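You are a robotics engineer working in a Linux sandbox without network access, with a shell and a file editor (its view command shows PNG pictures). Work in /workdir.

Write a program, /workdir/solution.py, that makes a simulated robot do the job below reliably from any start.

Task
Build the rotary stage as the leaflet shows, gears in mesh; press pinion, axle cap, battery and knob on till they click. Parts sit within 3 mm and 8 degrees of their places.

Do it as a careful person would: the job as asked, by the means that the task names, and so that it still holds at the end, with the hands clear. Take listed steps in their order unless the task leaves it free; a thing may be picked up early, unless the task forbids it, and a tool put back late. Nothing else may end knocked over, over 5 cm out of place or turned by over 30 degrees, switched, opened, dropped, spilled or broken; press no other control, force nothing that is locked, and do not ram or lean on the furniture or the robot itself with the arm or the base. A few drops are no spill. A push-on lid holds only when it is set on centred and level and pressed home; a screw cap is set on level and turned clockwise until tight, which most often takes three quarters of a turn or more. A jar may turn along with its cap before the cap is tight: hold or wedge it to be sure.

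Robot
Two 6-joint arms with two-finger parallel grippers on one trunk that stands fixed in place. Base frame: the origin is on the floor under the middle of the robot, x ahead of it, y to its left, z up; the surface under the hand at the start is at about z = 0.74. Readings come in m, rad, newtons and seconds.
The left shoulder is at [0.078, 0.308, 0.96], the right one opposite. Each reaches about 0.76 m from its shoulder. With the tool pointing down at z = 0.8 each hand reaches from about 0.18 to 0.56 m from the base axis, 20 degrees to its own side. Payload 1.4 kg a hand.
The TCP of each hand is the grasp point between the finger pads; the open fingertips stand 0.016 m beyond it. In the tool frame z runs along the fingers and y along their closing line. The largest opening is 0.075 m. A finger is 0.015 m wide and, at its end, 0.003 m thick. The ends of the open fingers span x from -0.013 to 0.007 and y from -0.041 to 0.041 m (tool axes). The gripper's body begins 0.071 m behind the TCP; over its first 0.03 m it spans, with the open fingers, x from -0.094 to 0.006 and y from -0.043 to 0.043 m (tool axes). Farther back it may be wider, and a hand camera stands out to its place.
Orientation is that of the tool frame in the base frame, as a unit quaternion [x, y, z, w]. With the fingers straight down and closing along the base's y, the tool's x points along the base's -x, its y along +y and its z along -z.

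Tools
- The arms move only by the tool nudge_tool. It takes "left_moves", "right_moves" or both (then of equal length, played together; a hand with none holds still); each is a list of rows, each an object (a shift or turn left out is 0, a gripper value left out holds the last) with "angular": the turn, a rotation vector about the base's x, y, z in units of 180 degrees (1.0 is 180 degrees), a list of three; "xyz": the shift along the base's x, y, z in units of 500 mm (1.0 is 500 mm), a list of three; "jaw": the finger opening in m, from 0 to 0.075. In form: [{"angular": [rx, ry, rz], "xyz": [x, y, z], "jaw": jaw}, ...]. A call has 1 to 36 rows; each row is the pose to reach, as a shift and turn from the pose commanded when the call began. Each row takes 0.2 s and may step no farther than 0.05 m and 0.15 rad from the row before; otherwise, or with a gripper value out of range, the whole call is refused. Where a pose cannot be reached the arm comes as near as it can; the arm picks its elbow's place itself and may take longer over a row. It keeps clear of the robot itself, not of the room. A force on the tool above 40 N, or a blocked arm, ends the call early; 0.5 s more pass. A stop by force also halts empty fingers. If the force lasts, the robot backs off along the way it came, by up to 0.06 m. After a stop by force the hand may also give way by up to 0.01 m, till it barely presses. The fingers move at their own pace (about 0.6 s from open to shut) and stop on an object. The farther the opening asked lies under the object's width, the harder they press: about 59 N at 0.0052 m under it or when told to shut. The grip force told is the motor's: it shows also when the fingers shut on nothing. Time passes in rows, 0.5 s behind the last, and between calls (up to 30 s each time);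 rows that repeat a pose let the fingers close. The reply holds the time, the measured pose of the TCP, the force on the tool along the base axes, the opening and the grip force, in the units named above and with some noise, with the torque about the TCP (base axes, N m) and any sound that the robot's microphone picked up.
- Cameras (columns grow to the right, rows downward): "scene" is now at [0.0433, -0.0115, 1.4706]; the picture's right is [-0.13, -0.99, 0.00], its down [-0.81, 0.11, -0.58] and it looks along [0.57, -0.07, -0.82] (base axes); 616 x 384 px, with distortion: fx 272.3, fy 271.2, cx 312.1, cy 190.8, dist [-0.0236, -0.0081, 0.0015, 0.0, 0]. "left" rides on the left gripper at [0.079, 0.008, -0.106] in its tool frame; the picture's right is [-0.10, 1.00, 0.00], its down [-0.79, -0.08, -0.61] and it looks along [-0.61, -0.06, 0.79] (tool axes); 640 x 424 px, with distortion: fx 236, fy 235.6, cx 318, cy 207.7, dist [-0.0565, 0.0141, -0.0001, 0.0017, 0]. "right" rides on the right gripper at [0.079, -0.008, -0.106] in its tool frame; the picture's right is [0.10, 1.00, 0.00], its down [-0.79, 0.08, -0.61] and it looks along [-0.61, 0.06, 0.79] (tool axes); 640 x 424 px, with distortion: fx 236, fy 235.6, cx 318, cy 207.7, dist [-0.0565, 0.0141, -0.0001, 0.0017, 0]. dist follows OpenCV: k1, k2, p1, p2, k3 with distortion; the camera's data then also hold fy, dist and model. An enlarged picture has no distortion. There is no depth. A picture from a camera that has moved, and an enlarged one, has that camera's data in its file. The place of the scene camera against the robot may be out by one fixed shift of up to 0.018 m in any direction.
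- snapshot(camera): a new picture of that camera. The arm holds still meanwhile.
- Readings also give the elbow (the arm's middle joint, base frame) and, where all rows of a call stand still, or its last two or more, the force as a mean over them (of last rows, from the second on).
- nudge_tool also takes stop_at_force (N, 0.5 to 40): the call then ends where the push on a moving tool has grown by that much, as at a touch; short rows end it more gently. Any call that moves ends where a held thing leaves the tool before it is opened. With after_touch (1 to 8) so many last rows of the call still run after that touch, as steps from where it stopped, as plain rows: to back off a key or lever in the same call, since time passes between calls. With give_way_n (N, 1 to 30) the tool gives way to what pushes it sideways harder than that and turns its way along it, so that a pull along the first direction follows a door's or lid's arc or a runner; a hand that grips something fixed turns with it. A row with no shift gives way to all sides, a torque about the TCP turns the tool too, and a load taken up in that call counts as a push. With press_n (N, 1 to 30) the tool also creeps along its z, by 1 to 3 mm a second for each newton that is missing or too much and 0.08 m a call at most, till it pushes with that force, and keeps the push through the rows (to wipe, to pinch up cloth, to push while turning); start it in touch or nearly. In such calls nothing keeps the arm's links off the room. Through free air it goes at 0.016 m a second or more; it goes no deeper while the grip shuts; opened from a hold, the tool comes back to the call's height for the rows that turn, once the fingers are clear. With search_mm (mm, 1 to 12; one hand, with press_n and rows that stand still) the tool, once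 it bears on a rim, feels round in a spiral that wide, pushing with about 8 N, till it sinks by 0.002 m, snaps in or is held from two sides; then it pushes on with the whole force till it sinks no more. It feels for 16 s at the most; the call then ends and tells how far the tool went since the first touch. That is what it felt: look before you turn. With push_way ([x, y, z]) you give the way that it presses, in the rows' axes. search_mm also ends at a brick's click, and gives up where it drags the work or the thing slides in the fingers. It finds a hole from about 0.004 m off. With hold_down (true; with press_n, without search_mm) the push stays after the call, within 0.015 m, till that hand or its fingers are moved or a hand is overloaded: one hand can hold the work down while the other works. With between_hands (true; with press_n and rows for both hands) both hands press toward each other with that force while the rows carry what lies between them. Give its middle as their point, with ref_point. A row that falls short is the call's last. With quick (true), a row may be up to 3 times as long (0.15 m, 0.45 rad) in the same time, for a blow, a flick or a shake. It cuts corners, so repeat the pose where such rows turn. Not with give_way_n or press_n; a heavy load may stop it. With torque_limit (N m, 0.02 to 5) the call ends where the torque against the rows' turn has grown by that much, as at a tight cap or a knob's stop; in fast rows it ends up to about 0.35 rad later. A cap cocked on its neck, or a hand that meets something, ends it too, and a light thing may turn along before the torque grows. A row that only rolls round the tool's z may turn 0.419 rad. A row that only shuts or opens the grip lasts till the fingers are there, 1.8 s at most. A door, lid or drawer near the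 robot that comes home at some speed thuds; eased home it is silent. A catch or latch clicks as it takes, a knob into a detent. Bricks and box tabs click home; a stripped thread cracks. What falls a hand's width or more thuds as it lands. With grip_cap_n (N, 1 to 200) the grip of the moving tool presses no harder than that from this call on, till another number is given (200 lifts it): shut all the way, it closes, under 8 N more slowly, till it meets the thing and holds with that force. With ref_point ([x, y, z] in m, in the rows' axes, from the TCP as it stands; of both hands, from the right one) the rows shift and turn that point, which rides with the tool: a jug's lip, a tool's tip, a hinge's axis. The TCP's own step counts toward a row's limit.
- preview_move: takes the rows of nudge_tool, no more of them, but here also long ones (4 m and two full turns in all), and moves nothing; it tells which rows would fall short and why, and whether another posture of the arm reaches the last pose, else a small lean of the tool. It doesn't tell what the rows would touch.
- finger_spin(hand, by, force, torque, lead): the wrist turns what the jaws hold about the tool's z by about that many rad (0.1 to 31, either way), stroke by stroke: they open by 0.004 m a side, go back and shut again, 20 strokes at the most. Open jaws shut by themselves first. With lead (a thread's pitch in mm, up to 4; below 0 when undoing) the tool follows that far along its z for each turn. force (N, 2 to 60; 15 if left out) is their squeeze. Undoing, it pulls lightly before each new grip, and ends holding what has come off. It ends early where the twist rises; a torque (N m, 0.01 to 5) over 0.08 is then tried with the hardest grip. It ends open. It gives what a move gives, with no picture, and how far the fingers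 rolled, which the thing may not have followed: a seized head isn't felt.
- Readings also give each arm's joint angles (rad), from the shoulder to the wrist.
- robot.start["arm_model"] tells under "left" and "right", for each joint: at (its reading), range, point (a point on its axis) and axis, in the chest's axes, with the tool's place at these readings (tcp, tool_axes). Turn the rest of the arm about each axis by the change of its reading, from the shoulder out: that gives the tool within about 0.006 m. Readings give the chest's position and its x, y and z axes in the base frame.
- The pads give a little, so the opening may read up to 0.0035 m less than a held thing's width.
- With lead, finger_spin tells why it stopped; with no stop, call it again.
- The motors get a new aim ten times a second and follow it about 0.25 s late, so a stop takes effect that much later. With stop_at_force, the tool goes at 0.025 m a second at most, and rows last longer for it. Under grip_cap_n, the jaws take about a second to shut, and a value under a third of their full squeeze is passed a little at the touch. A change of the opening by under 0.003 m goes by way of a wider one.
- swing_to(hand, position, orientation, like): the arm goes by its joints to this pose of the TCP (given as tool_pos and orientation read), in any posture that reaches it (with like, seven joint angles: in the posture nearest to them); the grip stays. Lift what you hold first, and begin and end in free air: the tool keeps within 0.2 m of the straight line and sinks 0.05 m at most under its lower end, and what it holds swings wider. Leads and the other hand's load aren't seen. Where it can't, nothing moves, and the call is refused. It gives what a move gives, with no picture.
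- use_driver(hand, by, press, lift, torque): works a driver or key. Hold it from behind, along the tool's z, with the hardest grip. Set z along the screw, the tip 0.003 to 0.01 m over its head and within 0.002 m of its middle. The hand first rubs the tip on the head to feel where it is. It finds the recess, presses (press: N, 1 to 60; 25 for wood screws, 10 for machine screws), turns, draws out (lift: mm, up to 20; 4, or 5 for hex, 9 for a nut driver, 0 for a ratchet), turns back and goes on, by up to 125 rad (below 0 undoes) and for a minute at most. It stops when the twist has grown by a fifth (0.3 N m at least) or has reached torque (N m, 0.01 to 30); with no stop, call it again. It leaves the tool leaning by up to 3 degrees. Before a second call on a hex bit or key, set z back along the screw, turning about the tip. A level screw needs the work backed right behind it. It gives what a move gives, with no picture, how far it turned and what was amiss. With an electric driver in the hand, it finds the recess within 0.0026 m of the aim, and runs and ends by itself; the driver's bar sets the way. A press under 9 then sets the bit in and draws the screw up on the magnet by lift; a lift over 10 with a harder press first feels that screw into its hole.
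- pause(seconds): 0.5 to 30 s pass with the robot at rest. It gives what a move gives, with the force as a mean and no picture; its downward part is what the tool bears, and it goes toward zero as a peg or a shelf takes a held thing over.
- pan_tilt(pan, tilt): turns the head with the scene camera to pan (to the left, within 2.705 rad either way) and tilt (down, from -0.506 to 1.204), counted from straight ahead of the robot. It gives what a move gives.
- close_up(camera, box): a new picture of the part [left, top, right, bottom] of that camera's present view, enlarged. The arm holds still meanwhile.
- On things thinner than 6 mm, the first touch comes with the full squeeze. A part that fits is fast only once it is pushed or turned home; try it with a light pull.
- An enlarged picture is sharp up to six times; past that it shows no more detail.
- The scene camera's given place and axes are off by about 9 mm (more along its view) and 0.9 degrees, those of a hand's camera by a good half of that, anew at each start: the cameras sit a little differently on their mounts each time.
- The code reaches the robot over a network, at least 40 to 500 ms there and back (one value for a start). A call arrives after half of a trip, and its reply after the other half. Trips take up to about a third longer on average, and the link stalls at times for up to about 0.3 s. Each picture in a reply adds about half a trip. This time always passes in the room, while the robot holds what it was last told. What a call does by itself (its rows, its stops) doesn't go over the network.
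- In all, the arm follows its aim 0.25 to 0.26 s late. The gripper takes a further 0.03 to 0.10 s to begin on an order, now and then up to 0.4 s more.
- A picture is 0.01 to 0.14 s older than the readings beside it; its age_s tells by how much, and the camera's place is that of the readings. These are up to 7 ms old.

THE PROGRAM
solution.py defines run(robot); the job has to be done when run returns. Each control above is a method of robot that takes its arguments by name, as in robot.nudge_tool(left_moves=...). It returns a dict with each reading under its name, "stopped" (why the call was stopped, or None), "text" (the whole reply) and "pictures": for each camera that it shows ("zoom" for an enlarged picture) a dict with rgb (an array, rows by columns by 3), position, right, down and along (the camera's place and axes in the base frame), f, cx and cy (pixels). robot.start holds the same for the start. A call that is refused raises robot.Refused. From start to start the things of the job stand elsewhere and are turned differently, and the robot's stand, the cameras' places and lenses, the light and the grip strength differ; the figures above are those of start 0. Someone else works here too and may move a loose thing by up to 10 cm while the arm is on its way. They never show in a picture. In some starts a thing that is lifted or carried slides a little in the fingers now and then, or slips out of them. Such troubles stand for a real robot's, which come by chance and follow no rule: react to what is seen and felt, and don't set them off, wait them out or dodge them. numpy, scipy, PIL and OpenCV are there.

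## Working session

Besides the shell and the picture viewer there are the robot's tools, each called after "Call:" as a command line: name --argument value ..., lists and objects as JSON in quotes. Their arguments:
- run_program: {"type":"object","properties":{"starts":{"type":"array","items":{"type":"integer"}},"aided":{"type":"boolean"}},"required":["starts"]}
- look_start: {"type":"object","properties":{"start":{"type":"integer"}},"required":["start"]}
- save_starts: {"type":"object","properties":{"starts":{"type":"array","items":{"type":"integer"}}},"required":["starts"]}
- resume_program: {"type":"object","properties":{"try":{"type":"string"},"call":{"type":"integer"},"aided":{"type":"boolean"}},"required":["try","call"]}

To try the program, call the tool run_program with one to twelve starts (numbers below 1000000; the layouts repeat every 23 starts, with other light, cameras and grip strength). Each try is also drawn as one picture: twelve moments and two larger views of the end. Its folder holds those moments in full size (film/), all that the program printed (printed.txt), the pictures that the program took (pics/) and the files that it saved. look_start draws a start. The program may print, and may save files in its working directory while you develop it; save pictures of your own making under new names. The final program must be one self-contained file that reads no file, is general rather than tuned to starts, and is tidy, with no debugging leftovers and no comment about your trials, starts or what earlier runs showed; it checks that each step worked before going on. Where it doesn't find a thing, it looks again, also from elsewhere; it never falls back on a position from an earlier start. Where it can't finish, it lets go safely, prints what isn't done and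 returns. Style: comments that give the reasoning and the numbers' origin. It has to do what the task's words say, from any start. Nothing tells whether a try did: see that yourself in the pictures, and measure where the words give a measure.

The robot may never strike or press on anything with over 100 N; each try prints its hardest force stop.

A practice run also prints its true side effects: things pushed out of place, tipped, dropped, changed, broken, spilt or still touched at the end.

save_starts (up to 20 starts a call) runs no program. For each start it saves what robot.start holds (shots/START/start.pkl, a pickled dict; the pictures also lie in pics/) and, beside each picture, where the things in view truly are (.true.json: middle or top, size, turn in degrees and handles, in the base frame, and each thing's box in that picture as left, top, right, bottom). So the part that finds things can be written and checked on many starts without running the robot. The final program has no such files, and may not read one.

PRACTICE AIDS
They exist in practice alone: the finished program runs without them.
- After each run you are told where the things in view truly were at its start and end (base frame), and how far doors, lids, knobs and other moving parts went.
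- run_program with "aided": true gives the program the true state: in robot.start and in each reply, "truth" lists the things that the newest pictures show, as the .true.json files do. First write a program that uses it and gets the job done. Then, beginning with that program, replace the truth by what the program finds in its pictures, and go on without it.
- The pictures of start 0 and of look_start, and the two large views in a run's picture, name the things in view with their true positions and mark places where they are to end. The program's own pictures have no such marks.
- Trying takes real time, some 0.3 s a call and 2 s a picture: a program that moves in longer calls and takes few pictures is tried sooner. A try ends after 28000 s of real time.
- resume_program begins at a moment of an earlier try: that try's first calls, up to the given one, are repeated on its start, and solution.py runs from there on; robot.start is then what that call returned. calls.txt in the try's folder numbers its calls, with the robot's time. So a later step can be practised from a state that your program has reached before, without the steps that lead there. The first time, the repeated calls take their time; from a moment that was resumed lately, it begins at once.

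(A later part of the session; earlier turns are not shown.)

```bash
cd /workdir; cat src/d_arm.py
```

```text
# ---------------------------------------------------------------- the arms

# From the robot's arm model: each joint's offset from the one before with the arm straight up, its
# axis and its range. Angles count from that upright posture.
UPPER_ARM, FOREARM, WRIST, WRIST_TO_TCP = 264.0, 252.24, 74.0, np.array([44, 0, 166.3])
OFFSETS = [(0, 0, 0), (20, 0, 0), (0, 0, UPPER_ARM), (0, 0, FOREARM), (0, 0, WRIST), (0, 0, 0)]
AXES = np.array([(0, 0, 1), (0, 1, 0), (0, 1, 0), (0, 1, 0), (-1, 0, 0), (0, 0, -1)], float)
LOWEST, HIGHEST = np.array([-120, -88, 0, -74, -88, -118]), np.array([120, 118, 161, 101.8, 88, 118])
LEAST_BEND = 16  # of the elbow; that is 5 mm short of full stretch, near which the arm swings about
SHOULDERS = {"left": (60, 300, 960), "right": (60, -300, 960)}
BENCH = 740.0  # the table's height in the robot's frame, as the robot is told it
DECK = [Solid(oblong(346, 1000), 800, 858)]  # what the arms stand on, and the gap that they keep to it
DOWN = np.diag([-1.0, 1.0, -1.0])
TIP, SHUT_TIP = np.array([0, 0, 15.8]), FINGER[0].mean(0) * (1, 0, 1)


def tool_turn(yaw, tilt, roll=0.0):
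    """Fingers down and facing yaw, then swung forward by tilt, then rolled about their own line."""
    return spin((0, 0, yaw)) @ spin((0, -tilt, 0)) @ DOWN @ spin((0, 0, roll))


def joint_frames(angles):
    """The frames of the six joints and of the tool, from the shoulder."""
    frames = [np.eye(4)]
    for offset, axis, angle in zip(OFFSETS, AXES, angles):
        frames.append(frames[-1] @ pose(offset, spin(axis * angle)))
    return frames[1:] + [frames[-1] @ pose(WRIST_TO_TCP)]


def joint_angles(tools):
    """The inverse of joint_frames for any number of tool poses. Out of reach, the elbow comes out as 0."""
    turn = tools[..., :3, :3] @ DOWN
    wrist = tools[..., :3, 3] - tools[..., :3, :3] @ WRIST_TO_TCP
    swing = np.arctan2(wrist[..., 1], wrist[..., 0])
    cos, sin = np.cos(swing)[..., None], np.sin(swing)[..., None]
    ahead, aside = cos * turn[..., 0, :] + sin * turn[..., 1, :], cos * turn[..., 1, :] - sin * turn[..., 0, :]
    pitch = np.arctan2(ahead[..., 2], turn[..., 2, 2])
    out = np.hypot(wrist[..., 0], wrist[..., 1]) - OFFSETS[1][0] + WRIST * np.sin(pitch)
    up = wrist[..., 2] + WRIST * np.cos(pitch)
    elbow = np.arccos(np.clip((out ** 2 + up ** 2 - UPPER_ARM ** 2 - FOREARM ** 2) / (2 * UPPER_ARM * FOREARM), -1, 1))
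    lift = np.arctan2(out, up) - np.arctan2(FOREARM * np.sin(elbow), UPPER_ARM + FOREARM * np.cos(elbow))
    return np.degrees(np.stack([swing, lift, elbow, pitch + np.pi - lift - elbow,
                                -np.arcsin(np.clip(aside[..., 2], -1, 1)), np.arctan2(aside[..., 0], aside[..., 1])], -1))


def gravity_levers(angles):
    """How far out the hand hangs from the shoulder, elbow and wrist, in units of 100 mm."""
    frames = joint_frames(angles)
    weight = carry(frames[-1], (-40, 0, -120))
    return np.array([0, *[(weight - frame[:3, 3]) @ toward(angles[0]) for frame in frames[1:4]], 0, 0]) / 100


class Trouble(Exception):
    """A step did not go as it should; the caller decides how to go on."""


class Link:
    """The robot, with its newest readings and what its microphone has picked up."""

    def __init__(self, robot):
        self.robot, self.reply, self.clicked = robot, robot.start, False

    def call(self, name, **arguments):
        try:
            reply = getattr(self.robot, name)(**arguments)
        except self.robot.Refused as refusal:
            raise Trouble(f"the robot refused {name}: {refusal}") from None
        # A catch snaps as it takes and pops as it lets go; what is heard last holds.
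        for sound in re.findall("snap|click|pop", str(reply.get("heard"))):
            self.clicked = sound != "pop"
        return reply

    def act(self, name, **arguments):
        """A call that gives new readings. Tells why it was stopped, if it was."""
        self.reply = self.call(name, **arguments)
        return self.reply["stopped"]

    def enlarge(self, camera, centre, half_width):
        """A picture of the camera's view around a pixel; the box is kept within the view."""
        size = np.array(self.robot.start["pictures"][camera]["rgb"].shape[1::-1])
        half = np.clip(half_width, size[0] / 12, size[0] / 2) * size / size[0]
        centre = np.clip(centre, half, size - half)
        box = [int(value) for value in (*(centre - half), *(centre + half))]
        return View(self.call("close_up", camera=camera, box=box)["pictures"]["zoom"])

    def picture(self, camera, frame, points, margin):
        """A picture that holds the points and margin (mm) around them, from a camera at frame."""
        lens, local = self.robot.start["pictures"][camera], carry(inverse(frame), points)
        depths = np.maximum(local[:, 2:], 30)
        pixels, border = lens["f"] * local[:, :2] / depths + (lens["cx"], lens["cy"]), lens["f"] * margin / depths
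        low, high = (pixels - border).min(0), (pixels + border).max(0)
        return self.enlarge(camera, (low + high) / 2, np.max((high - low) * (0.5, 0.78)))


class Hand:
    """One arm, steered by where its tool truly is in the base's frame rather than by its readings.

    The difference is learnt from pictures of the base with a Kalman filter. Its state holds where the
    shoulder stands, each joint's offset and sag, the turn of the camera on its mount, and a local rest
    (backlash and all else) that fades as the hand moves on.
    """

    STAND, OFFSET, SAG, MOUNT, LOCAL = slice(0, 3), slice(3, 9), slice(9, 15), slice(15, 18), slice(18, 24)
    SPREADS = np.array([12, 12, 8] + [2, 3, 3, 3, 3, 3.5] + [0.4] * 6 + [0.5] * 3 + [0.2] * 3 + [1.3] * 3)

    def __init__(self, link, side):
        self.link, self.side, self.shoulder = link, side, pose(UP * (TABLE - BENCH)) @ pose(SHOULDERS[side])
        self.given_mount = inverse(self.reading) @ camera_pose(link.robot.start["pictures"][side])
        self.mount, self.state, self.spread = self.given_mount, np.zeros(24), np.diag(self.SPREADS ** 2)
        self.part, self.held, self.width = None, None, 0  # what the fingers hold, its pose in them, its width
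        self.placed = False  # till the base is found, the robot's own axes stand in for its frame

    def stand(self, robot_frame):
        """Takes the robot's pose in the base's frame, which is only roughly known, and learns anew."""
        self.shoulder, self.placed = robot_frame @ pose(SHOULDERS[self.side]), True
        self.state, self.spread = np.zeros(24), np.diag(self.SPREADS ** 2)

    def told(self, name):
        return np.array(self.link.reply[f"{self.side}_{name}"])

    @property
    def reading(self):
        return pose(1000 * self.told("tool_pos"), Rotation.from_quat(self.told("orientation")).as_matrix())

    @property
    def opening(self):
        return 1000 * float(self.told("grip_width"))

    @property
    def push(self):
        """How hard the tool presses down (N). Upright forces show little of the joints' friction."""
        return float(self.told("ft_force")[2])

    @property
    def dangle(self):
        """How far the load hangs lower than it lay. Only the platter does, when held by its 8 mm rim."""
        return 85 * bool(self.part and self.width < 10)

    @property
    def tool(self):
        return self.true_pose(self.reading, self.state)

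    def true_pose(self, reading, state):
        angles = joint_angles(pose(np.negative(SHOULDERS[self.side])) @ reading)
        angles = angles + state[self.OFFSET] + state[self.SAG] * gravity_levers(angles)
        tool = pose(state[self.STAND]) @ self.shoulder @ joint_frames(angles)[-1]
        local = state[self.LOCAL]
        return pose(local[3:]) @ turned(tool, local[:3], tool[:3, 3])

    def eye(self, state=None):
        """The camera's pose in the tool's frame."""
        return turned(self.mount, (self.state if state is None else state)[self.MOUNT], TIP)

    def angles_for(self, tools):
        """Near enough the joint readings at which the tool takes these poses."""
        angles = joint_angles(inverse(pose(self.state[self.STAND]) @ self.shoulder) @ tools)
        usual_levers = np.array([0, 4.8, 2.6, 0.3, 0, 0])
        return angles - (self.state[self.OFFSET] + self.state[self.SAG] * usual_levers) * (angles[..., 2:3] > 0)

    def reading_for(self, tool):
        reading = pose(SHOULDERS[self.side]) @ joint_frames(self.angles_for(tool))[-1]
        for _ in range(3):
            reading = reading @ inverse(self.true_pose(reading, self.state)) @ tool
        return reading

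    # Moves. They count from the pose that is read rather than from the one last commanded: the
    # friction offset between the two then cancels as long as the joints keep their direction.

    def send(self, readings, jaw=None, **options):
        """Plays one row for each pose, in calls of 20 rows so that no turn nears half a circle."""
        start = before = self.reading
        for first in range(0, len(readings), 20):
            batch = readings[first:first + 20]
            rows = [{"xyz": ((row[:3, 3] - start[:3, 3]) / 500).tolist(),
                     "angular": (spin_of(row[:3, :3] @ start[:3, :3].T) / 180).tolist(),
                     **({} if jaw is None else {"jaw": float(np.clip(jaw, 0, 75)) / 1000})} for row in batch]
            stopped, start = self.link.act("nudge_tool", **{f"{self.side}_moves": rows}, **options), batch[-1]
            if stopped:
                break
        # The local error keeps for about 100 mm; any move may cross the backlash.
        gone = np.linalg.norm(self.reading[:3, 3] - before[:3, 3]) + 3 * np.linalg.norm(spin_of(inverse(before) @ self.reading))
        kept = np.r_[np.ones(18), np.full(6, math.exp(-gone / 100))]
        self.state, self.spread = kept * self.state, np.outer(kept, kept) * self.spread
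        self.spread += np.diag(self.SPREADS ** 2 * np.r_[np.zeros(18), np.maximum(1 - kept[18:] ** 2, 0.3)])
        return stopped

    def rows_through(self, readings, stride):
        """Cuts straight lines through the poses into rows of 8 degrees and, for TCP and wrist, stride (mm) at most.

        The last row is held while the arm catches up and stops swinging: 0.2 s, and 0.8 s at full speed.
        """
        rows, last, points = [], self.reading, [np.zeros(3), -WRIST_TO_TCP - WRIST * UP]
        for goal in readings:
            shift, turn = goal[:3, 3] - last[:3, 3], spin_of(goal[:3, :3] @ last[:3, :3].T)
            far = np.linalg.norm(carry(goal, points) - carry(last, points), axis=1).max()
            count = math.ceil(max(far / stride, np.linalg.norm(turn) / 8, 1e-6))
            rows += [pose(last[:3, 3] + shift * k / count, spin(turn * k / count) @ last[:3, :3])
                     for k in range(1, count + 1)]
            last = goal
        return rows + rows[-1:] * (1 + stride // 15)

    def move(self, *tools, stride=20, jaw=None, **options):
        """Goes straight through the poses. Tells why it was stopped, if it was."""
        if self.angles_for(tools[-1])[2] < LEAST_BEND - 4:
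            raise Trouble(f"the {self.side} arm doesn't reach that far")
        return self.send(self.rows_through([self.reading_for(tool) for tool in tools], stride), jaw, **options)

    def shift(self, by, **options):
        return self.move(self.within_reach(pose(by) @ self.tool), **options)

    def set_jaw(self, opening):
        self.send([self.reading] * 2, opening)

    def touch_down(self):
        """Sinks in short steps, by 35 mm at the most, till the tool bears on something."""
        for _ in range(14):
            if self.push > 4 or self.shift(-2.5 * UP):
                break

    def ease(self):
        """Takes the push off, so that the arm doesn't spring when it lets go."""
        for _ in range(5):
            if self.push < 4:
                break
            self.shift(UP * self.push * 0.6)

    def travel(self, goal, height, jaw=None):
        """Rises to height (of the TCP), swings over the goal and comes down on it.

        The swing blends joint angles and corrects the place to an arc about the shoulder, so it
        neither leaves the arm's reach nor takes the wrist round through its stop. It comes no
        nearer to the leaflet than its ends do.
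        """
        start = self.tool
        ends = [self.within_reach(pose(UP * max(0, height - end[2, 3])) @ end) for end in (start, goal)]
        angles = [self.angles_for(end) for end in ends]
        heights = [self.reading_for(end)[2, 3] for end in ends]
        over = []
        for share in np.linspace(0, 1, 2 + int(np.abs(angles[1] - angles[0]).max() / 7))[1:-1]:
            reading = pose(SHOULDERS[self.side]) @ joint_frames(angles[0] + share * (angles[1] - angles[0]))[-1]
            reading[2, 3] = max(reading[2, 3], min(heights))
            beyond = self.true_pose(reading, self.state)[1, 3] - max(start[1, 3], goal[1, 3], 140)
            over.append(pose(-self.shoulder[1, :3] * max(0, beyond) * self.placed) @ reading)
        path = [self.reading_for(ends[0]), *over, self.reading_for(ends[1]), self.reading_for(goal)]
        if self.send(self.rows_through(path, 30 if self.part else 45), jaw):
            raise Trouble(f"the {self.side} arm was stopped on its way: {self.link.reply['stopped']}")

    def within_reach(self, tool, bend=LEAST_BEND):
        """The pose, drawn in toward the shoulder as far as it takes to keep the elbow bent."""
        inward = unit((self.shoulder[:3, 3] - tool[:3, 3]) * (1, 1, 0))
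        for _ in range(150):
            if self.angles_for(tool)[2] > bend:
                break
            tool = pose(2 * inward) @ tool
        return tool

    # Pictures

    def look(self, points, margin):
        """A picture of the points. Its camera pose is the true one, and it notes the reading."""
        view = self.link.picture(self.side, self.tool @ self.eye(), np.atleast_2d(points), margin)
        view.reading = view.camera @ inverse(self.given_mount)
        view.camera, view.blind = self.true_pose(view.reading, self.state) @ self.eye(), self.in_the_way()
        return view

    def in_the_way(self, margin=1.5, load=True):
        """The fingers and their load, as things that hide others from the hand's camera."""
        frame = inverse(self.eye())
        things = [(fingers(self.opening, margin=margin), frame)]
        return things + ([(self.part.kind.solids, frame @ self.held)] if self.part and load else [])

    def find_fingers(self):
        """Finds where the camera truly sits. The gap between the open fingers gives its distance."""
        view, prior, solids = self.look(carry(self.tool, TIP), 62), inverse(self.given_mount), fingers(self.opening, DARK)
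        trials = [pose(prior[:3, 3] * more) @ prior for more in np.arange(-0.1, 0.11, 0.025)]
        fit = max((Fit([view], solids, prior, doubt(6, 0.1), carry(prior, TIP), (3, 2, 1, 0.7, 0.5), begin=begin, step=0.5)
                   for begin, _ in sweep(view, solids, trials, 12, step=1.0, keep=2)), key=lambda fit: fit.share)
        if fit.share < 0.45:
            raise Trouble(f"the {self.side} camera doesn't show its fingers clearly")
        self.mount = inverse(fit.frame)

    def check_grip(self):
        """The opening reads up to 3.5 mm under a held part's width; empty fingers shut further."""
        if not self.width - 5 < self.opening < self.width + 3:
            raise Trouble(f"the {self.part.kind.name} is not in the fingers as it should be")

    def see_load(self):
        """Measures how the part sits in the fingers. If it isn't as gripped, it may have slid down or swung.

        What lies behind it can hide or mimic its edges, so in doubt a picture from higher up is taken too.
        """
        kind, tool, pads, views = self.part.kind, inverse(self.eye()), 8 * UP, []

        def fit_from(held, views, slide, swing, reaches=(3, 2, 1.2, 0.8)):
            # The pads leave it free only in their own plane; teeth also roll between them.
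            axes = views[-1].camera[:3, :3].T @ spin(UP * heading(self.tool[:3, 1]))
            weights = doubt((0.6, *slide), (swing, 0.4, 2 if 0 < kind.period < 180 else 0.4), axes)
            return Fit(views, kind.solids, tool @ held, weights, carry(tool, pads), reaches, others, step=0.7)

        def as_gripped(views):
            # Seen from the side, a part's distance and lean are vague, and a loose fit may wander off.
            tight, loose = fit_from(self.held, views, (0.6, 2), 0.3, (2, 1.2, 0.8)), fit_from(self.held, views, (2, 2), 1.5)
            return loose if loose.share > tight.share + 0.07 else tight

        for rise in (0, 25):
            if rise:
                self.shift(rise * UP)
            self.check_grip()
            views.append(self.look(carry(self.tool @ self.held, kind.middle) - 6 * UP, kind.size + 16))
            others = self.in_the_way(1.0, load=False)
            fit = as_gripped(views[-1:])
            if fit.share > 0.7:
                break
        else:
            trials = [tool @ turned(pose(-self.tool[2, :3] * drop) @ self.held, (0, angle, 0), pads)
                      for drop in range(0, 25, 4) for angle in range(-24, 25, 8)]
            slid = [fit_from(self.eye() @ begin, views, (4, 4), 5)
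                    for view in views for begin, _ in sweep(view, kind.solids, trials, 5, others, 1.0, keep=3)]
            fit = as_gripped(views)
            fit = max([fit, *(other for other in slid if other.share > fit.share + 0.15)], key=lambda fit: fit.share)
        held = self.eye() @ fit.frame
        note("  load", f"{fit.share:.2f}", "slid", held[:3, 3] - self.held[:3, 3], "turn", spin_of(held[:3, :3] @ self.held[:3, :3].T), "views", len(views))  #DBG
        if fit.share < 0.5:
            raise Trouble(f"the {self.side} camera doesn't show the {kind.name} in the fingers")
        self.held = held

    def find_base(self, view, parts, pivot, learn=True):
        """Sets a view's camera right by the base and the parts that sit on it. Tells whether it could.

        An arm that presses on something bends by 0.25 mm a newton, and nothing is learnt from that.
        """
        def seen(state):
            return inverse(self.true_pose(view.reading, state) @ self.eye(state))

        def apart(frame, other):
            return np.r_[spin_of(frame[:3, :3] @ other[:3, :3].T), carry(frame, pivot) - carry(other, pivot)]

        def slopes(state):
            return np.array([apart(seen(state + 0.01 * step), seen(state)) for step in np.eye(24)]).T / 0.01

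        prior, slope = seen(self.state), slopes(self.state)
        expected = slope @ self.spread @ slope.T + (0 if learn else np.diag([0.5] * 3 + [3] * 3) ** 2)
        solids = BASE + [solid for part in parts for solid in part.landmarks]
        others = view.blind + [(part.kind.solids, prior @ part.frame) for part in parts if part is not self.part]

        def fit_from(begin, reaches):
            return Fit([view], solids, prior, np.linalg.inv(expected), carry(prior, pivot), reaches, others, begin)

        fit = fit_from(prior, (5, 3, 1.5, 0.8))
        if fit.share < 0.75:
            # Most errors only shift the picture. For the rest, poses all over the range expected are tried.
            draws = np.random.default_rng(0).multivariate_normal(np.zeros(6), 1.5 * expected, 40)
            trials = [prior, *(pose(draw[3:]) @ turned(prior, draw[:3], carry(prior, pivot)) for draw in draws)]
            fits = [fit_from(begin, (10, 6, 4, 3, 1.5, 0.8)) for begin, _ in sweep(view, solids, trials, 35, others, keep=5)]
            fit = max([fit, *(other for other in fits if other.share > max(0.6, fit.share))], key=lambda fit: fit.share)
        note("  base", f"{fit.share:.2f}", fit.found, apart(fit.frame, prior)) if fit.share < 0.75 else 0  #DBG
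        if fit.share < 0.5 or fit.found < 80:
            return False
        if learn:
            state = self.state
            for _ in range(3):
                slope = slopes(state)
                expected = slope @ self.spread @ slope.T
                gain = self.spread @ slope.T @ np.linalg.inv(expected)
                state = self.state + gain @ (apart(fit.frame, seen(state)) + slope @ (state - self.state))
            self.state, self.spread = state, self.spread - gain @ (expected - fit.spread) @ gain.T
        view.camera = inverse(fit.frame)
        return True
```

```bash
cd /workdir; cat src/e_plan.py
```

```text
# ---------------------------------------------------------------- choosing hand and grip

# The stretch of table that belongs to this job, in the base's frame: the table ends before it, the
# leaflet stands behind it, and other work lies to both sides.
NEAR, FAR = np.array([-560, -235]), np.array([560, 275])

TILTS = (-20, -10, 0, 10, 20, 27, 33, 38, 42, 46, 50, 53, 56)
PICK_ROOM, RELEASE_ROOM = 14, 6  # how much wider than the part the fingers stand (mm)

# Rolled on its side, the hand can take the platter by the rim, which is in reach 100 mm sooner than the
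# bar between its windows. At this tilt the gripper just clears the table. With the fingertips' middle at
# this place in the platter's frame, the pads overlap the rim by 20 mm and touch it when so far apart.
RIM_TILT, RIM_TIP, RIM_SPAN = 58, (-62.3, 0, -1.3), 21.8

# A cost of 1 stands for a posture that is a little awkward. A new grip or a drag is worth a few of those.
DETOUR, DRAG, LAST_RESORT, IMPOSSIBLE = 2.0, 3.5, 10.0, 1e3


def gripper_points(opening):
    """Points on the outside of fingers, body, wrist and camera in the tool's frame, some 5 mm apart below."""
    rings = np.vstack([np.linspace(FINGER[0], FINGER[1], 7), np.linspace(FINGER[1], FINGER[2], 7)[1:]])
    skin = np.vstack([np.linspace(rings[:, k], rings[:, k + 1], count, endpoint=False).reshape(-1, 3)
                      for k, count in enumerate((2, 5, 2))] + [rings[:, 3]]) + (0, opening / 2, 0)
    body = [(x, y, z) for y in np.linspace(-50, 50, 9) for x, z in
            [(8, -104), (8, -83), *[(x, -62) for x in np.linspace(-94, 8, 8)]]]
    flanks = list(itertools.product(np.linspace(-94, 8, 8), (-50, 50), np.linspace(-115, -75, 4)))
    wrist = [(x, y, z) for x, y in circle(38, (-44, 0), 12) for z in (-135, -160, -185)]
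    case = np.array([(62, -119), (96, -93), (110, -111), (76, -137)])  # 42 x 42 x 23 mm, behind the lens
    camera = [(x, y, z) for y in (-21, -7, 7, 21) for k in range(3) for x, z in np.linspace(case[k], case[k + 1], 4)]
    stalk = np.linspace((8, 0, -102), (62, 0, -102), 6)
    return np.vstack([skin, skin * (1, -1, 1), body, flanks, wrist, camera, stalk])


class Relief:
    """The heights of the things on a 1 mm grid, grown sideways by each of the margins."""

    MARGINS, CORNER, SIZE = (1, 2, 4, 6, 9), np.array([-750, -550]), np.array([1500, 950])

    def __init__(self, things):
        # The leaflet's easel leans back from a line 250 mm behind the middle of the base.
        x, y = np.meshgrid(*(start + np.arange(count) for start, count in zip(self.CORNER, self.SIZE)))
        heights = np.maximum(TABLE, np.where(np.abs(x) < 250, 1.5 * (y - 250), TABLE)).astype(np.float32)
        blocks = []
        for solids, frame in things:
            for solid in solids:
                corners = carry(frame, solid.corners)
                outline = corners[:solid.count] if lean(frame) < 3 else corners[ConvexHull(corners[:, :2]).vertices]
                blocks.append((corners[:, 2].max(), np.round(outline[:, :2] - self.CORNER).astype(np.int32)))
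        for top, outline in sorted(blocks, key=lambda block: block[0]):
            cv2.fillPoly(heights, [outline], float(top))
        self.grown = [cv2.dilate(heights, cv2.getStructuringElement(cv2.MORPH_ELLIPSE, (2 * margin + 1,) * 2)).ravel()
                      for margin in self.MARGINS]

    def cells(self, points):
        cells = np.clip(np.round(points[..., :2] - self.CORNER).astype(int), 0, self.SIZE - 1)
        return cells[..., 1] * self.SIZE[0] + cells[..., 0]

    def bare(self, outline):
        """Whether the table is bare within an outline and for 4 mm around it."""
        rim = np.linspace(outline, np.roll(outline, 1, 0), 8).reshape(-1, outline.shape[1])
        points = np.linspace(rim.mean(0), rim, 4)
        return self.grown[2][self.cells(points)].max() <= TABLE and points[..., 1].min() > NEAR[1] + 25

    def clearance(self, tools, opening):
        """The least gap (mm) at each tool pose. Fingertips may come right down on what is below them."""
        local = gripper_points(opening)
        points = (local @ tools[:, :3, :3].transpose(0, 2, 1) + tools[:, None, :3, 3]).astype(np.float32)
        cells, ease = self.cells(points), np.where(local[:, 2] > -5, 30, 1)
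        gaps = [np.minimum(margin, (points[..., 2] - grown[cells] + 0.5) * ease)
                for margin, grown in zip(self.MARGINS, self.grown)]
        return np.max(gaps, 0).min(1)


def upright_grip(tilt, low, past):
    """The tool's pose in a part's frame with the lowest corner of the fingertips at height low.

    The part's axis runs through the middle of upright pads, and ever nearer to that corner the more
    they lean, so that the pads bear on it as far down as they can. On flat sides the whole
    overlap bears, so there leaning pads had better reach on past the axis.
    """
    turn = tool_turn(0, tilt)
    ahead = past * max(0, tilt) / max(TILTS) - math.copysign(5 - abs(tilt) / 12, tilt)
    return pose((ahead, 0, low) - turn @ FINGER[0, 0 if tilt >= 0 else 3], turn)


class Move:
    """One hand taking a part to a goal, with grip as the tool's pose in the part's frame.

    A drag has no width, and a shift for its goal.
    """

    def __init__(self, cost, hand, grip, width, goal, to_seat=False):
        self.cost, self.hand, self.grip, self.width, self.goal, self.to_seat = cost, hand, grip, width, goal, to_seat


class Stop:
    """A pose for a part, with the cost of each grip there and the cost of the way on to the seat."""

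    def __init__(self, frame, costs, onward):
        self.frame, self.costs, self.onward = frame, costs, onward
        self.least = costs.min(2)  # a grip's twins are all one to the part


class Planner:
    """Finds the easiest way to its seat for one part, with either hand, among the things given."""

    def __init__(self, hands, part, things, failed):
        self.hands, self.kind, self.frame, self.failed = hands, part.kind, part.frame, failed
        self.relief, self.toppled, kind = Relief(things), lean(part.frame) > 45, part.kind
        grips = [(pose(turn=spin(turn)) @ upright_grip(tilt, *hold), width, 0.1 * rank)
                 for turn, width in kind.grips if turn != ON_SIDE for tilt in TILTS for rank, hold in enumerate(kind.holds)]
        self.for_seat = len(grips)
        if self.toppled:
            # The hand can lean from -40 to 53 degrees over the table, which just turns a part by a quarter.
            grips += [(pose(kind.middle, spin(turn) @ tool_turn(0, tilt + quarter)) @ pose((1.5, 0, 2 - TIP[2])), width, 0.3)
                      for turn, width in kind.grips for tilt in (0, 20, 38, 50, 53) for quarter in range(0, 360, 90)]
        if kind.name == "platter":
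            grips += [(upright(0, 0, 0, yaw) @ pose(RIM_TIP, tool_turn(0, RIM_TILT, roll)) @ pose(-TIP), RIM_SPAN, 0.0)
                      for yaw in range(0, 180, 10) for roll in (90, -90)]
        self.twins = np.array([upright(0, 0, 0, yaw) for yaw in range(0, 360, kind.period or 10)])
        grips, self.widths, self.dislike = (np.array(column) for column in zip(*grips))
        self.grips = self.twins @ grips[:, None]

    def effort(self, hand, tools, openings):
        """How awkward each tool pose is, from the arm's posture and the room around the hand."""
        # Nearly upright fingers bear best on a part and give the camera its best view.
        down = -tools[..., 2, 2]
        cost = np.where(down < 0.42, IMPOSSIBLE, (np.degrees(np.arccos(np.clip(down, -1, 1))) / 55) ** 2)
        for rise, least_bend in ((0, LEAST_BEND + 5), (35, LEAST_BEND - 3)):
            # A nearly straight elbow has little reach to spare, and turns small errors into large ones. The
            # reach is only known to some 8 mm, so the last of it isn't ruled out.
            angles = hand.angles_for(raised(tools, rise))
            bend, slack = angles[..., 2], np.delete(np.minimum(angles - LOWEST, HIGHEST - angles), 2, -1).min(-1)
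            cost += np.where((bend + rise == 0) | (bend > 150) | (slack < 3), IMPOSSIBLE, LAST_RESORT * (bend < least_bend)
                             + (np.maximum(0, 45 - bend) / 17) ** 3 / 2 + (np.maximum(0, 14 - slack) / 8) ** 2 / 2)
        for opening in np.unique(openings):
            chosen = (cost < IMPOSSIBLE) & (openings == opening)
            if chosen.any():
                gap = self.relief.clearance(tools[chosen], opening)
                cost[chosen] += np.where(gap < 1, IMPOSSIBLE, ((9 - gap) / 4) ** 2)
        for tool in (tool for other, tool in self.failed if other is hand):
            # Where a hand has failed, it had better come in turned by 25 degrees or more.
            near = np.linalg.norm(tools[..., :2, 3] - tool[:2, 3], axis=-1) < 45
            cost += 2 * near * np.exp(-np.square(tools[..., :3, :3] - tool[:3, :3]).sum((-1, -2)) / 0.25)
        return cost

    def stop(self, frame, room=PICK_ROOM, onward=IMPOSSIBLE):
        tools = frame @ self.grips
        # The pads should close on the level, except on the platter's rim.
        extra = self.dislike[:, None] + (self.widths[:, None] != RIM_SPAN) * (tools[..., 2, 1] / 0.2) ** 2
        return Stop(frame, np.array([self.effort(hand, tools, self.widths[:, None] + room) + extra for hand in self.hands]), onward)

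    def best(self, start, stops):
        """The move from start to one of the stops that costs least with all that follows it."""
        total = np.array([start.least + stop.least + stop.onward for stop in stops])
        index, side, grip = np.unravel_index(total.argmin(), total.shape)
        first, second = start.costs[side, grip].argmin(), stops[index].costs[side, grip].argmin()
        goal = stops[index].frame @ self.twins[second] @ inverse(self.twins[first])
        return Move(total.min(), self.hands[side], self.grips[grip, first], self.widths[grip], goal, index == 0)

    def halts(self):
        """Poses on bare table near the base in which the part can be gripped anew."""
        shoulders, kind, spots = np.array([hand.shoulder[:2, 3] for hand in self.hands]), self.kind, []
        for spot in sorted(itertools.product(range(-225, 226, 15), range(-180, 166, 15)),
                           key=lambda spot: np.linalg.norm(shoulders - spot, axis=1).max()):
            if all(math.dist(spot, other) > 55 for other in spots) and self.relief.bare(circle(min(kind.size + 19, 90), spot, 12)):
                spots.append(spot)
        rests = kind.rests if self.toppled else kind.rests[:1]
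        return [upright(*spot, levels(kind, FAR)[0], yaw) @ rest for spot in spots[:6 if self.toppled else 16] for rest in rests
                for yaw in (kind.yaws(rest, 30) if kind.period == 180 or 45 < lean(rest) < 135 else [0])]

    def behind(self, turns, way):
        """Tool poses in which shut fingers stand ready to push the part that way.

        Their last 14 mm are centred on the line of the push. They stand 2 mm off the part, or rest on its
        edge. The gear's bore is wide enough to take them, and they can't slip off that.
        """
        tools = np.array([pose(carry(self.frame, UP * height) - turn @ (SHUT_TIP - 7 * UP), turn)
                          for height in self.kind.catches for turn in turns])
        if self.kind.name == "gear":
            tools[:, :2, 3] -= 7 * tools[:, :2, 2]
            return tools
        points = gripper_points(0) @ tools[:, :3, :3].transpose(0, 2, 1) + tools[:, None, :3, 3]
        sides, back = np.array([-toward(heading(way) + angle) for angle in range(-84, 85, 7)]), 0
        for solid in self.kind.solids:
            corners = carry(self.frame, solid.corners)
            within = ((corners @ sides.T).max(0) + 2 - points @ sides.T) / -(sides @ way)
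            back = np.maximum(back, (within.min(-1) * (points[..., 2] < corners[:, 2].max() - 2.5)).max(-1))
        tools[:, :3, 3] -= back[:, None] * way
        return tools

    def best_drag(self, hand, stops, move):
        """The move given, or a better one in which shut fingers push the part straight over bare table.

        Rolled on its side, the hand reaches some 60 mm farther. Where no one push brings the part
        within a grip, the one that brings it nearest will do.
        """
        outward, shut = (self.frame - hand.shoulder)[:3, 3] * (1, 1, 0), np.zeros(1)
        turns = [tool_turn(heading(outward) + yaw, tilt, roll) for yaw in (0, 25, -25) for tilt in (30, 38, 45, 52, 58, 64)
                 for roll in (0, 90, -90, 105, -105)]
        outline = carry(self.frame, self.kind.corners[:self.kind.solids[0].count])
        for angle in sorted(range(-90, 91, 10), key=abs):
            way = -toward(heading(outward) + angle)
            tools = self.behind(turns, way)
            costs = self.effort(hand, tools, shut)
            for length in range(20, 250, 15):
                costs = np.maximum(costs, self.effort(hand, pose(length * way) @ tools, shut))
                spent = DRAG + costs.min() + length / 80
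                if spent > min(move.cost, IMPOSSIBLE) or not self.relief.bare(outline + length * way):
                    break
                rest = self.best(self.stop(pose(length * way) @ self.frame), stops).cost
                total = spent + min(rest, np.linalg.norm(outward + length * way) / 5)
                if total < move.cost:
                    move = Move(total, hand, inverse(self.frame) @ tools[costs.argmin()], 0, length * way)
        return move

    def first_move(self, seat):
        """The move to the seat or, where that is awkward, one after which the rest is easier."""
        start, stops = self.stop(self.frame), [self.stop(seat, RELEASE_ROOM, 0)]
        stops[0].least[:, self.for_seat:] = IMPOSSIBLE
        move, placing = self.best(start, stops), stops[0].least.min()
        if move.cost > start.least.min() + placing + DETOUR or move.cost > placing + DRAG:
            stops += [self.stop(halt) for halt in self.halts()]
            for _ in range(3 if self.toppled else 1):
                for stop in stops[1:]:
                    # The platter had better not be carried across the stage by its rim.
                    across = self.kind.name == "platter" and stop.frame[0, 3] * self.frame[0, 3] < 0
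                    stop.onward = self.best(stop, stops).cost + DETOUR * (1 + across)
            move = self.best(start, stops)
        if move.cost > placing + DRAG and self.kind.catches and lean(self.frame) < 3:
            for hand in self.hands:
                move = self.best_drag(hand, stops, move)
        return move
```

```bash
cd /workdir; cat src/f_scene.py
```

```text
# ---------------------------------------------------------------- finding things on the table

HUES = {"red": (-20, 12), "orange": (12, 30), "yellow": (30, 70), "green": (90, 170), "blue": (205, 250)}


def silhouette(view, solids, frame):
    mask = np.zeros(view.size[::-1], np.uint8)
    for solid in solids:
        pixels = view.pixels(carry(inverse(view.camera) @ frame, solid.corners))
        cv2.fillConvexPoly(mask, cv2.convexHull(np.round(16 * np.clip(pixels, -4e3, 4e3)).astype(np.int32)), 1, shift=4)
    return mask


class Paints:
    """Which pixels of a view have which of the kit's colours. The grey table serves as white."""

    def __init__(self, view):
        self.view = view
        table = np.stack([*np.meshgrid(*np.linspace(NEAR, FAR, 60).T), np.full((60, 60), TABLE)], -1)
        pixels = view.pixels(carry(inverse(view.camera), table[np.abs(table[..., :2]).max(-1) > 110]))
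        pixels = pixels[view.holds(pixels, 0)]
        grey = np.median(view.colours(pixels[None])[0] if len(pixels) else view.rgb[0], 0)
        hue, depth, light = cv2.split(cv2.cvtColor(view.rgb / np.maximum(grey, 1), cv2.COLOR_RGB2HSV))
        self.masks = {name: (np.abs(wrap(hue - (low + high) / 2)) < (high - low) / 2) * np.clip(depth / 0.15 - 1.5, 0, 1)
                      for name, (low, high) in HUES.items()}
        # Black plastic is under 0.7 as light as the table, shadows mostly over it. Print is up to 6 mm high.
        self.scale = view.f / np.linalg.norm(self.on_plane(view.size / 2, 0) - view.camera[:3, 3])
        dark = ((depth < 0.4) * np.clip((0.72 - light) / 0.16, 0, 1)).astype(np.float32)
        self.masks[DARK] = cv2.morphologyEx(dark, cv2.MORPH_CLOSE, np.ones((2 * round(3 * self.scale) + 1,) * 2))

    def matches(self, kind, postures, things):
        """Yields (score, pose) wherever one of the postures fills its silhouette and no more with the
        kind's paint. The silhouettes of the things already known count neither for nor against.
        """
        view, free = self.view, np.ones(self.view.size[::-1], np.float32)
        for solids, frame in things:
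            free[cv2.dilate(silhouette(view, solids, frame), np.ones((3, 3))) > 0] = 0
        mask = (self.masks[kind.paint] * free).astype(np.float32)
        corners = np.vstack([solid.corners for solid in kind.painted])
        middle, size = corners.mean(0), self.scale * np.sqrt(np.prod(np.sort(np.ptp(corners, axis=0))[1:]))
        blobs = cv2.GaussianBlur(mask, (0, 0), size / 4) - cv2.GaussianBlur(mask, (0, 0), size / 2)
        peaks = np.argwhere((blobs > 0.06) & (blobs == cv2.dilate(blobs, np.ones((int(size / 4) * 2 + 1,) * 2))))
        for pixel, posture in itertools.product(peaks[:, ::-1], postures):
            inner = carry(posture, middle)
            frame = pose(self.on_plane(pixel, inner[2]) - inner) @ posture
            if not (np.all(frame[:2, 3] > NEAR) and np.all(frame[:2, 3] < FAR)):
                continue
            inside = silhouette(view, kind.painted, frame)
            ring = cv2.dilate(inside, np.ones((2 * int(3 * self.scale) + 3,) * 2))
            x, y, width, height = cv2.boundingRect(ring)
            reach = int(max(width, height) / 3)
            box = np.s_[y:y + height + 2 * reach, x:x + width + 2 * reach]
            if min(x, y) == 0 or np.any((x + width, y + height) >= view.size):
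                continue

            def share(shape):
                shape = shape[y:y + height, x:x + width].astype(np.float32)
                painted, counted = (cv2.matchTemplate(np.pad(image, reach)[box], shape, cv2.TM_CCORR) for image in (mask, free))
                return painted / (0.75 * counted + 0.25 * shape.sum())

            _, score, _, best = cv2.minMaxLoc(share(inside) - share(ring - inside))
            yield score, pose(self.on_plane(pixel + best - reach, inner[2]) - inner) @ posture

    def on_plane(self, pixel, height):
        return self.view.at_height(carry(self.view.camera, self.view.rays(pixel)), height)


def around(view, things, place):
    """What may hide a place from a view, in the camera's frame."""
    return view.blind + [(solids, inverse(view.camera) @ frame) for solids, frame in [(BASE, np.eye(4)), *things]
                         if np.linalg.norm(frame[:2, 3] - place[:2]) < 200]


def marked(view, kind, frame, others):
    """1 if a part's label or bore shows where it should, -1 if that face is blank, 0 if it is out of sight."""
    if kind.mark is None:
        return 0
    local = inverse(view.camera) @ frame
    points = carry(local, kind.mark)
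    if abs(unit(local[:3, 3]) @ local[:3, 2]) < 0.25 or hidden(points, [(kind.solids, local), *others]).mean() > 0.3:
        return 0
    # Beyond an even slope of its shading, a blank face varies by under 10 % and a marked one by over 25 %.
    light, plane = view.colours(view.pixels(points)[None], 0.7)[0].max(-1), np.c_[kind.mark[:, :2], np.ones(len(points))]
    rest = light - plane @ np.linalg.lstsq(plane, light, rcond=None)[0]
    DEV['mark'] = np.ptp(np.percentile(rest, (5, 95))) / np.percentile(light, 95)  #DBG
    return 1 if np.ptp(np.percentile(rest, (5, 95))) > 0.2 * np.percentile(light, 95) else -1


def fit_part(view, kind, frames, others, reach, mark=0.0, free=False):
    """The best fit of a part within reach (mm) of any of the poses, as (score, pose).

    The score is the share of its outline that is found, give or take mark for its label or bore. The part
    slides and turns on what it lies on; if free, it may also lean on something or lie on top of it.
    """
    back, results = inverse(view.camera), [(0.0, frames[0])]
    height, tilt = (10, 12) if free else (view.height_doubt, 0.4)
    yaw = 15 if len(frames) > 1 else 1.5  # a single pose is one whose turn is known
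    weights = doubt((30, 30, height), (tilt, tilt, yaw if kind.period or 5 < lean(frames[0]) < 175 else 0.1), back[:3, :3])
    # Sliding a large part near the camera changes its size in the picture, by 4 mm at most between trials.
    away = frames[0][:3, 3] - view.camera[:3, 3]
    count = int(kind.size * reach / np.linalg.norm(away) / 4)
    trials = [back @ pose(unit(away * (1, 1, 0)) * reach * k / (count + 1)) @ frame for frame in frames for k in range(-count, count + 1)]
    reaches = [wide for wide in (8, 5) if wide < min(reach, kind.size / 8)] + [3, 2, 1.2, 0.7]
    for slid, trial in sweep(view, kind.solids, trials, reach, others, 1.5, keep=4):
        was = carry(view.camera @ trial, kind.middle)
        middle = view.likeliest(carry(view.camera @ slid, kind.middle), was, np.r_[[reach / (count + 1)] * 2, view.height_doubt])
        prior = back @ pose(middle - was) @ view.camera @ trial
        fit = Fit([view], kind.solids, prior, weights, carry(back, middle), reaches, others, step=1.0)
        if fit.found > 20:
            frame = view.camera @ fit.frame
            results.append((fit.share + (mark and fit.share > 0.65 and mark * marked(view, kind, frame, others)), frame))
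    return max(results, key=by_score)


def turns_of(kind, frame, span):
    """The pose in all turns about the upright that look different, within a span of degrees."""
    span = min(span, kind.period if abs(frame[2, 2]) > 0.9 else 360)
    return [turned(frame, UP * yaw, carry(frame, kind.middle))
            for yaw in (np.arange(-span / 2, span / 2, min(9, span / 6)) if span else [0])]


def levels(kind, place):
    """The heights of what a part may be lying on."""
    ground = 0.0 if np.abs(place[:2]).max() < 100 else TABLE
    return [TABLE + BLOCK, TABLE + BLOCK + HUB, ground + HUB] if kind.name == "platter" else [ground]


def gaps(points, things):
    """How far each point is from the base or the nearest of the things."""
    return np.min([solid.distance(carry(inverse(frame), points))
                   for solids, frame in [(BASE, np.eye(4)), *things] for solid in solids], 0)


def fit_standing(view, kind, frame, level, things, reach):
    """Like fit_part, for an upright part on a level. At the wrong level, its size draws the fit off that."""
    middle = carry(frame, kind.middle)
    frame = pose(view.at_height(middle, level + kind.middle[2]) - middle) @ frame
    # The battery's paint has already told its turn.
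    score, found = fit_part(view, kind, turns_of(kind, frame, 36 if kind.name == "battery" else 180), around(view, things, middle), reach)
    return score - abs(found[2, 3] - level) / 50, found


def fit_fallen(view, kind, frame, things, reach):
    """Like fit_part, for a part near a pose that may have come to rest in any way at all.

    One picture tells little of depth, so the likelier cases get a lead: a part that fell onto its seat over
    one that lies flat, and that over one that leans. In a tie, the pose given holds. A part can't lie
    within another thing, nor lean where there is nothing to lean on.
    """
    middle, skin = carry(frame, kind.middle), kind.corners[::1 + len(kind.corners) // 60]
    others, core = around(view, things, middle), np.linspace(skin, kind.middle, 9)[2:7].reshape(-1, 3)

    def moved(posture):
        inner = carry(posture, kind.middle)
        return pose(view.at_height(middle, inner[2]) - inner) @ posture

    def lying(frames, lead=0.0):
        score, found = fit_part(view, kind, frames, others, reach, mark=0.2)
        return score + lead - 0.3 * (np.mean(gaps(carry(found, core), things) == 0) > 0.01), found

    def leaning(frame, pivot):
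        tilts = [(0, 0), *itertools.product((12, 24), range(0, 360, 45))]
        frames = [turned(frame, tilt * toward(way), carry(frame, pivot)) for tilt, way in tilts]
        score, found = fit_part(view, kind, frames, others, 5, mark=0.2, free=True)
        return score - 0.1, found

    results = [lying(turns_of(kind, frame, 36), 0.03)]
    for rest, level in itertools.product(kind.rests, levels(kind, middle)):
        results.append(lying([moved(upright(0, 0, level, yaw) @ rest) for yaw in kind.yaws(rest, 12)]))
    results += [leaning(found, kind.middle) for _, found in sorted(results, key=lambda result: -result[0])[:2]
                if gaps(carry(found, skin), things).min() < 5]
    for name, seat in STEPS:
        if name == kind.name and np.linalg.norm((moved(seat) - seat)[:3, 3]) < reach + 8:
            score, found = fit_part(view, kind, turns_of(kind, seat, 36), others, 4, mark=0.2)
            results += [(score + 0.1 * (score > 0.7 and np.linalg.norm((found - seat)[:2, 3]) < 3), found), leaning(seat, -5 * UP)]
    note("   postures", [(round(float(score), 2), round(lean(found))) for score, found in results])  #DBG
    return max(results, key=by_score)


def settled(kind, frame):
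    """A pose that is within 4 degrees of a posture of rest is laid exactly in it."""
    turn = min((levelling(frame[:3, :3] @ rest[2, :3]) for rest in kind.rests), key=np.linalg.norm)
    return turned(frame, turn, carry(frame, kind.middle)) if np.linalg.norm(turn) < 4 else frame


def spot(kind, paints, things, look=None):
    """The pose of a part of this kind that is not among the things, or None.

    Its paint shows where to look; of those places, the one at which its edges fit best is taken. The
    part is taken to stand as it was laid out, unless there is a means to look at each place closely.
    """
    postures = [upright(0, 0, levels(kind, FAR)[0], yaw) @ rest for rest in kind.rests[:None if look else 1]
                for yaw in (kind.yaws(rest, 30 if look else 15) if kind.name == "battery" or 45 < lean(rest) < 135 else [0])]
    matches = sorted(((fill, frame, paint.view) for paint in paints for fill, frame in paint.matches(kind, postures, things)),
                     key=lambda match: -match[0])
    tried, best = [], (1.0 if look else 1.15, None)
    for fill, frame, view in matches:
        middle, reach = carry(frame, kind.middle), 4 + kind.size / 4
        if fill < (0.25 if look else 0.35) or fill + 0.9 < best[0] or len(tried) > 5:
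            break
        if all(np.linalg.norm(middle - other) > max(12, kind.size / 2) for other in tried):
            tried.append(middle)
            if look:
                view = look(middle, kind.size + 2 * reach)
                score, frame = fit_fallen(view, kind, frame, things, reach)
            else:
                score, frame = max((fit_standing(view, kind, frame, level, things, reach) for level in levels(kind, middle)), key=by_score)
            if score > 0.6 and fill + score > best[0]:
                best = fill + score, settled(kind, frame)
    return best[1]


class Head:
    """The scene camera. Its pose is taken from the base, so what it finds comes out in the base's frame."""

    def __init__(self, link):
        self.link, self.camera, self.robot_frame = link, None, None

    def look(self, points, margin):
        view = self.link.picture("scene", self.camera, np.atleast_2d(points), margin)
        view.camera, view.height_doubt = self.camera, 0.7
        return view

    def bright_squares(self, view):
        """Guesses at the base's pose in the robot's frame: 200 mm squares that are lighter on all sides."""
        grid, guesses = np.arange(-130, 131) * 5.0, []
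        for yaw in range(0, 90, 5):
            plane = upright(500, 0, BENCH - TABLE, yaw)
            points = carry(plane, np.stack([*np.meshgrid(grid, grid), np.zeros((len(grid),) * 2)], -1))
            pixels = view.pixels(carry(inverse(view.camera), points))
            light = np.log(view.colours(pixels).min(-1) + 10) * view.holds(pixels, 0)
            # Strips 160 x 15 mm, centred 10 mm within and 15 mm beyond each side.
            sides = [np.roll(strip, 18 * way, axis) - np.roll(strip, 23 * way, axis) for way in (1, -1)
                     for axis, strip in enumerate((cv2.blur(light, (33, 3)), cv2.blur(light, (3, 33))))]
            score = np.min(sides, 0) * (np.hypot(points[..., 0] - 500, points[..., 1]) < 480)
            best = np.unravel_index(score.argmax(), score.shape)
            guesses.append((score[best], upright(*points[best], yaw)))
        guesses.sort(key=lambda guess: -guess[0])
        return [frame for k, (_, frame) in enumerate(guesses)
                if all(np.linalg.norm(frame[:3, 3] - other[:3, 3]) > 60 for _, other in guesses[:k])][:6]

    def find_base(self, things):
        """Finds the base, turning the head if need be, and from it the poses of camera and robot."""
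        if self.camera is not None:
            prior = inverse(self.camera)
            fit = Fit([self.look(np.zeros(3), 135)], BASE, prior, doubt(1, 0.2), prior[:3, 3], (2, 1.5),
                      [(solids, prior @ frame) for solids, frame in things])
            if fit.share > 0.7 and np.linalg.norm(fit.frame[:3, 3] - prior[:3, 3]) < 1.5:
                return
        pan, tilt = self.link.reply["head pan, tilt"]
        for look in ((pan, tilt), (0.0, 1.0), (0.5, 0.9), (-0.5, 0.9)):
            if look != (pan, tilt):
                self.link.act("pan_tilt", pan=look[0], tilt=look[1])
            whole = self.link.enlarge("scene", np.zeros(2), math.inf)
            for guess in self.bright_squares(whole):
                view = self.link.picture("scene", whole.camera, guess[None, :3, 3], 135)
                fits = []
                for quarter in range(0, 360, 90):
                    prior = inverse(view.camera) @ guess @ upright(0, 0, 0, quarter)
                    others = [(solids, prior @ frame) for solids, frame in things]
                    begin, _ = sweep(view, BASE, [prior @ upright(0, 0, 0, yaw) for yaw in (-4, -2, 0, 2, 4)], 15, others)[0]
                    weights = doubt(20, (1.5, 1.5, 5), prior[:3, :3])
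                    fits.append(Fit([view], BASE, prior, weights, prior[:3, 3], (6, 4, 2, 1.5), others, begin))
                fit = max(fits, key=lambda fit: fit.share)
                note("base", [round(float(fit.share), 2) for fit in fits])  #DBG
                if fit.share > 0.65:
                    base = view.camera @ fit.frame
                    self.camera = inverse(fit.frame)
                    self.robot_frame = inverse(upright(*base[:3, 3], heading(base[:3, 0])))
                    return
        raise Trouble("the base is nowhere to be seen")

    def tiles(self):
        """Four pictures that together show this job's stretch of the table."""
        size = (FAR - NEAR) / 2
        return [self.look([(*xy, TABLE) for xy in oblong(*size, at)], 45) for at in oblong(*size, (NEAR + FAR) / 2)]
```

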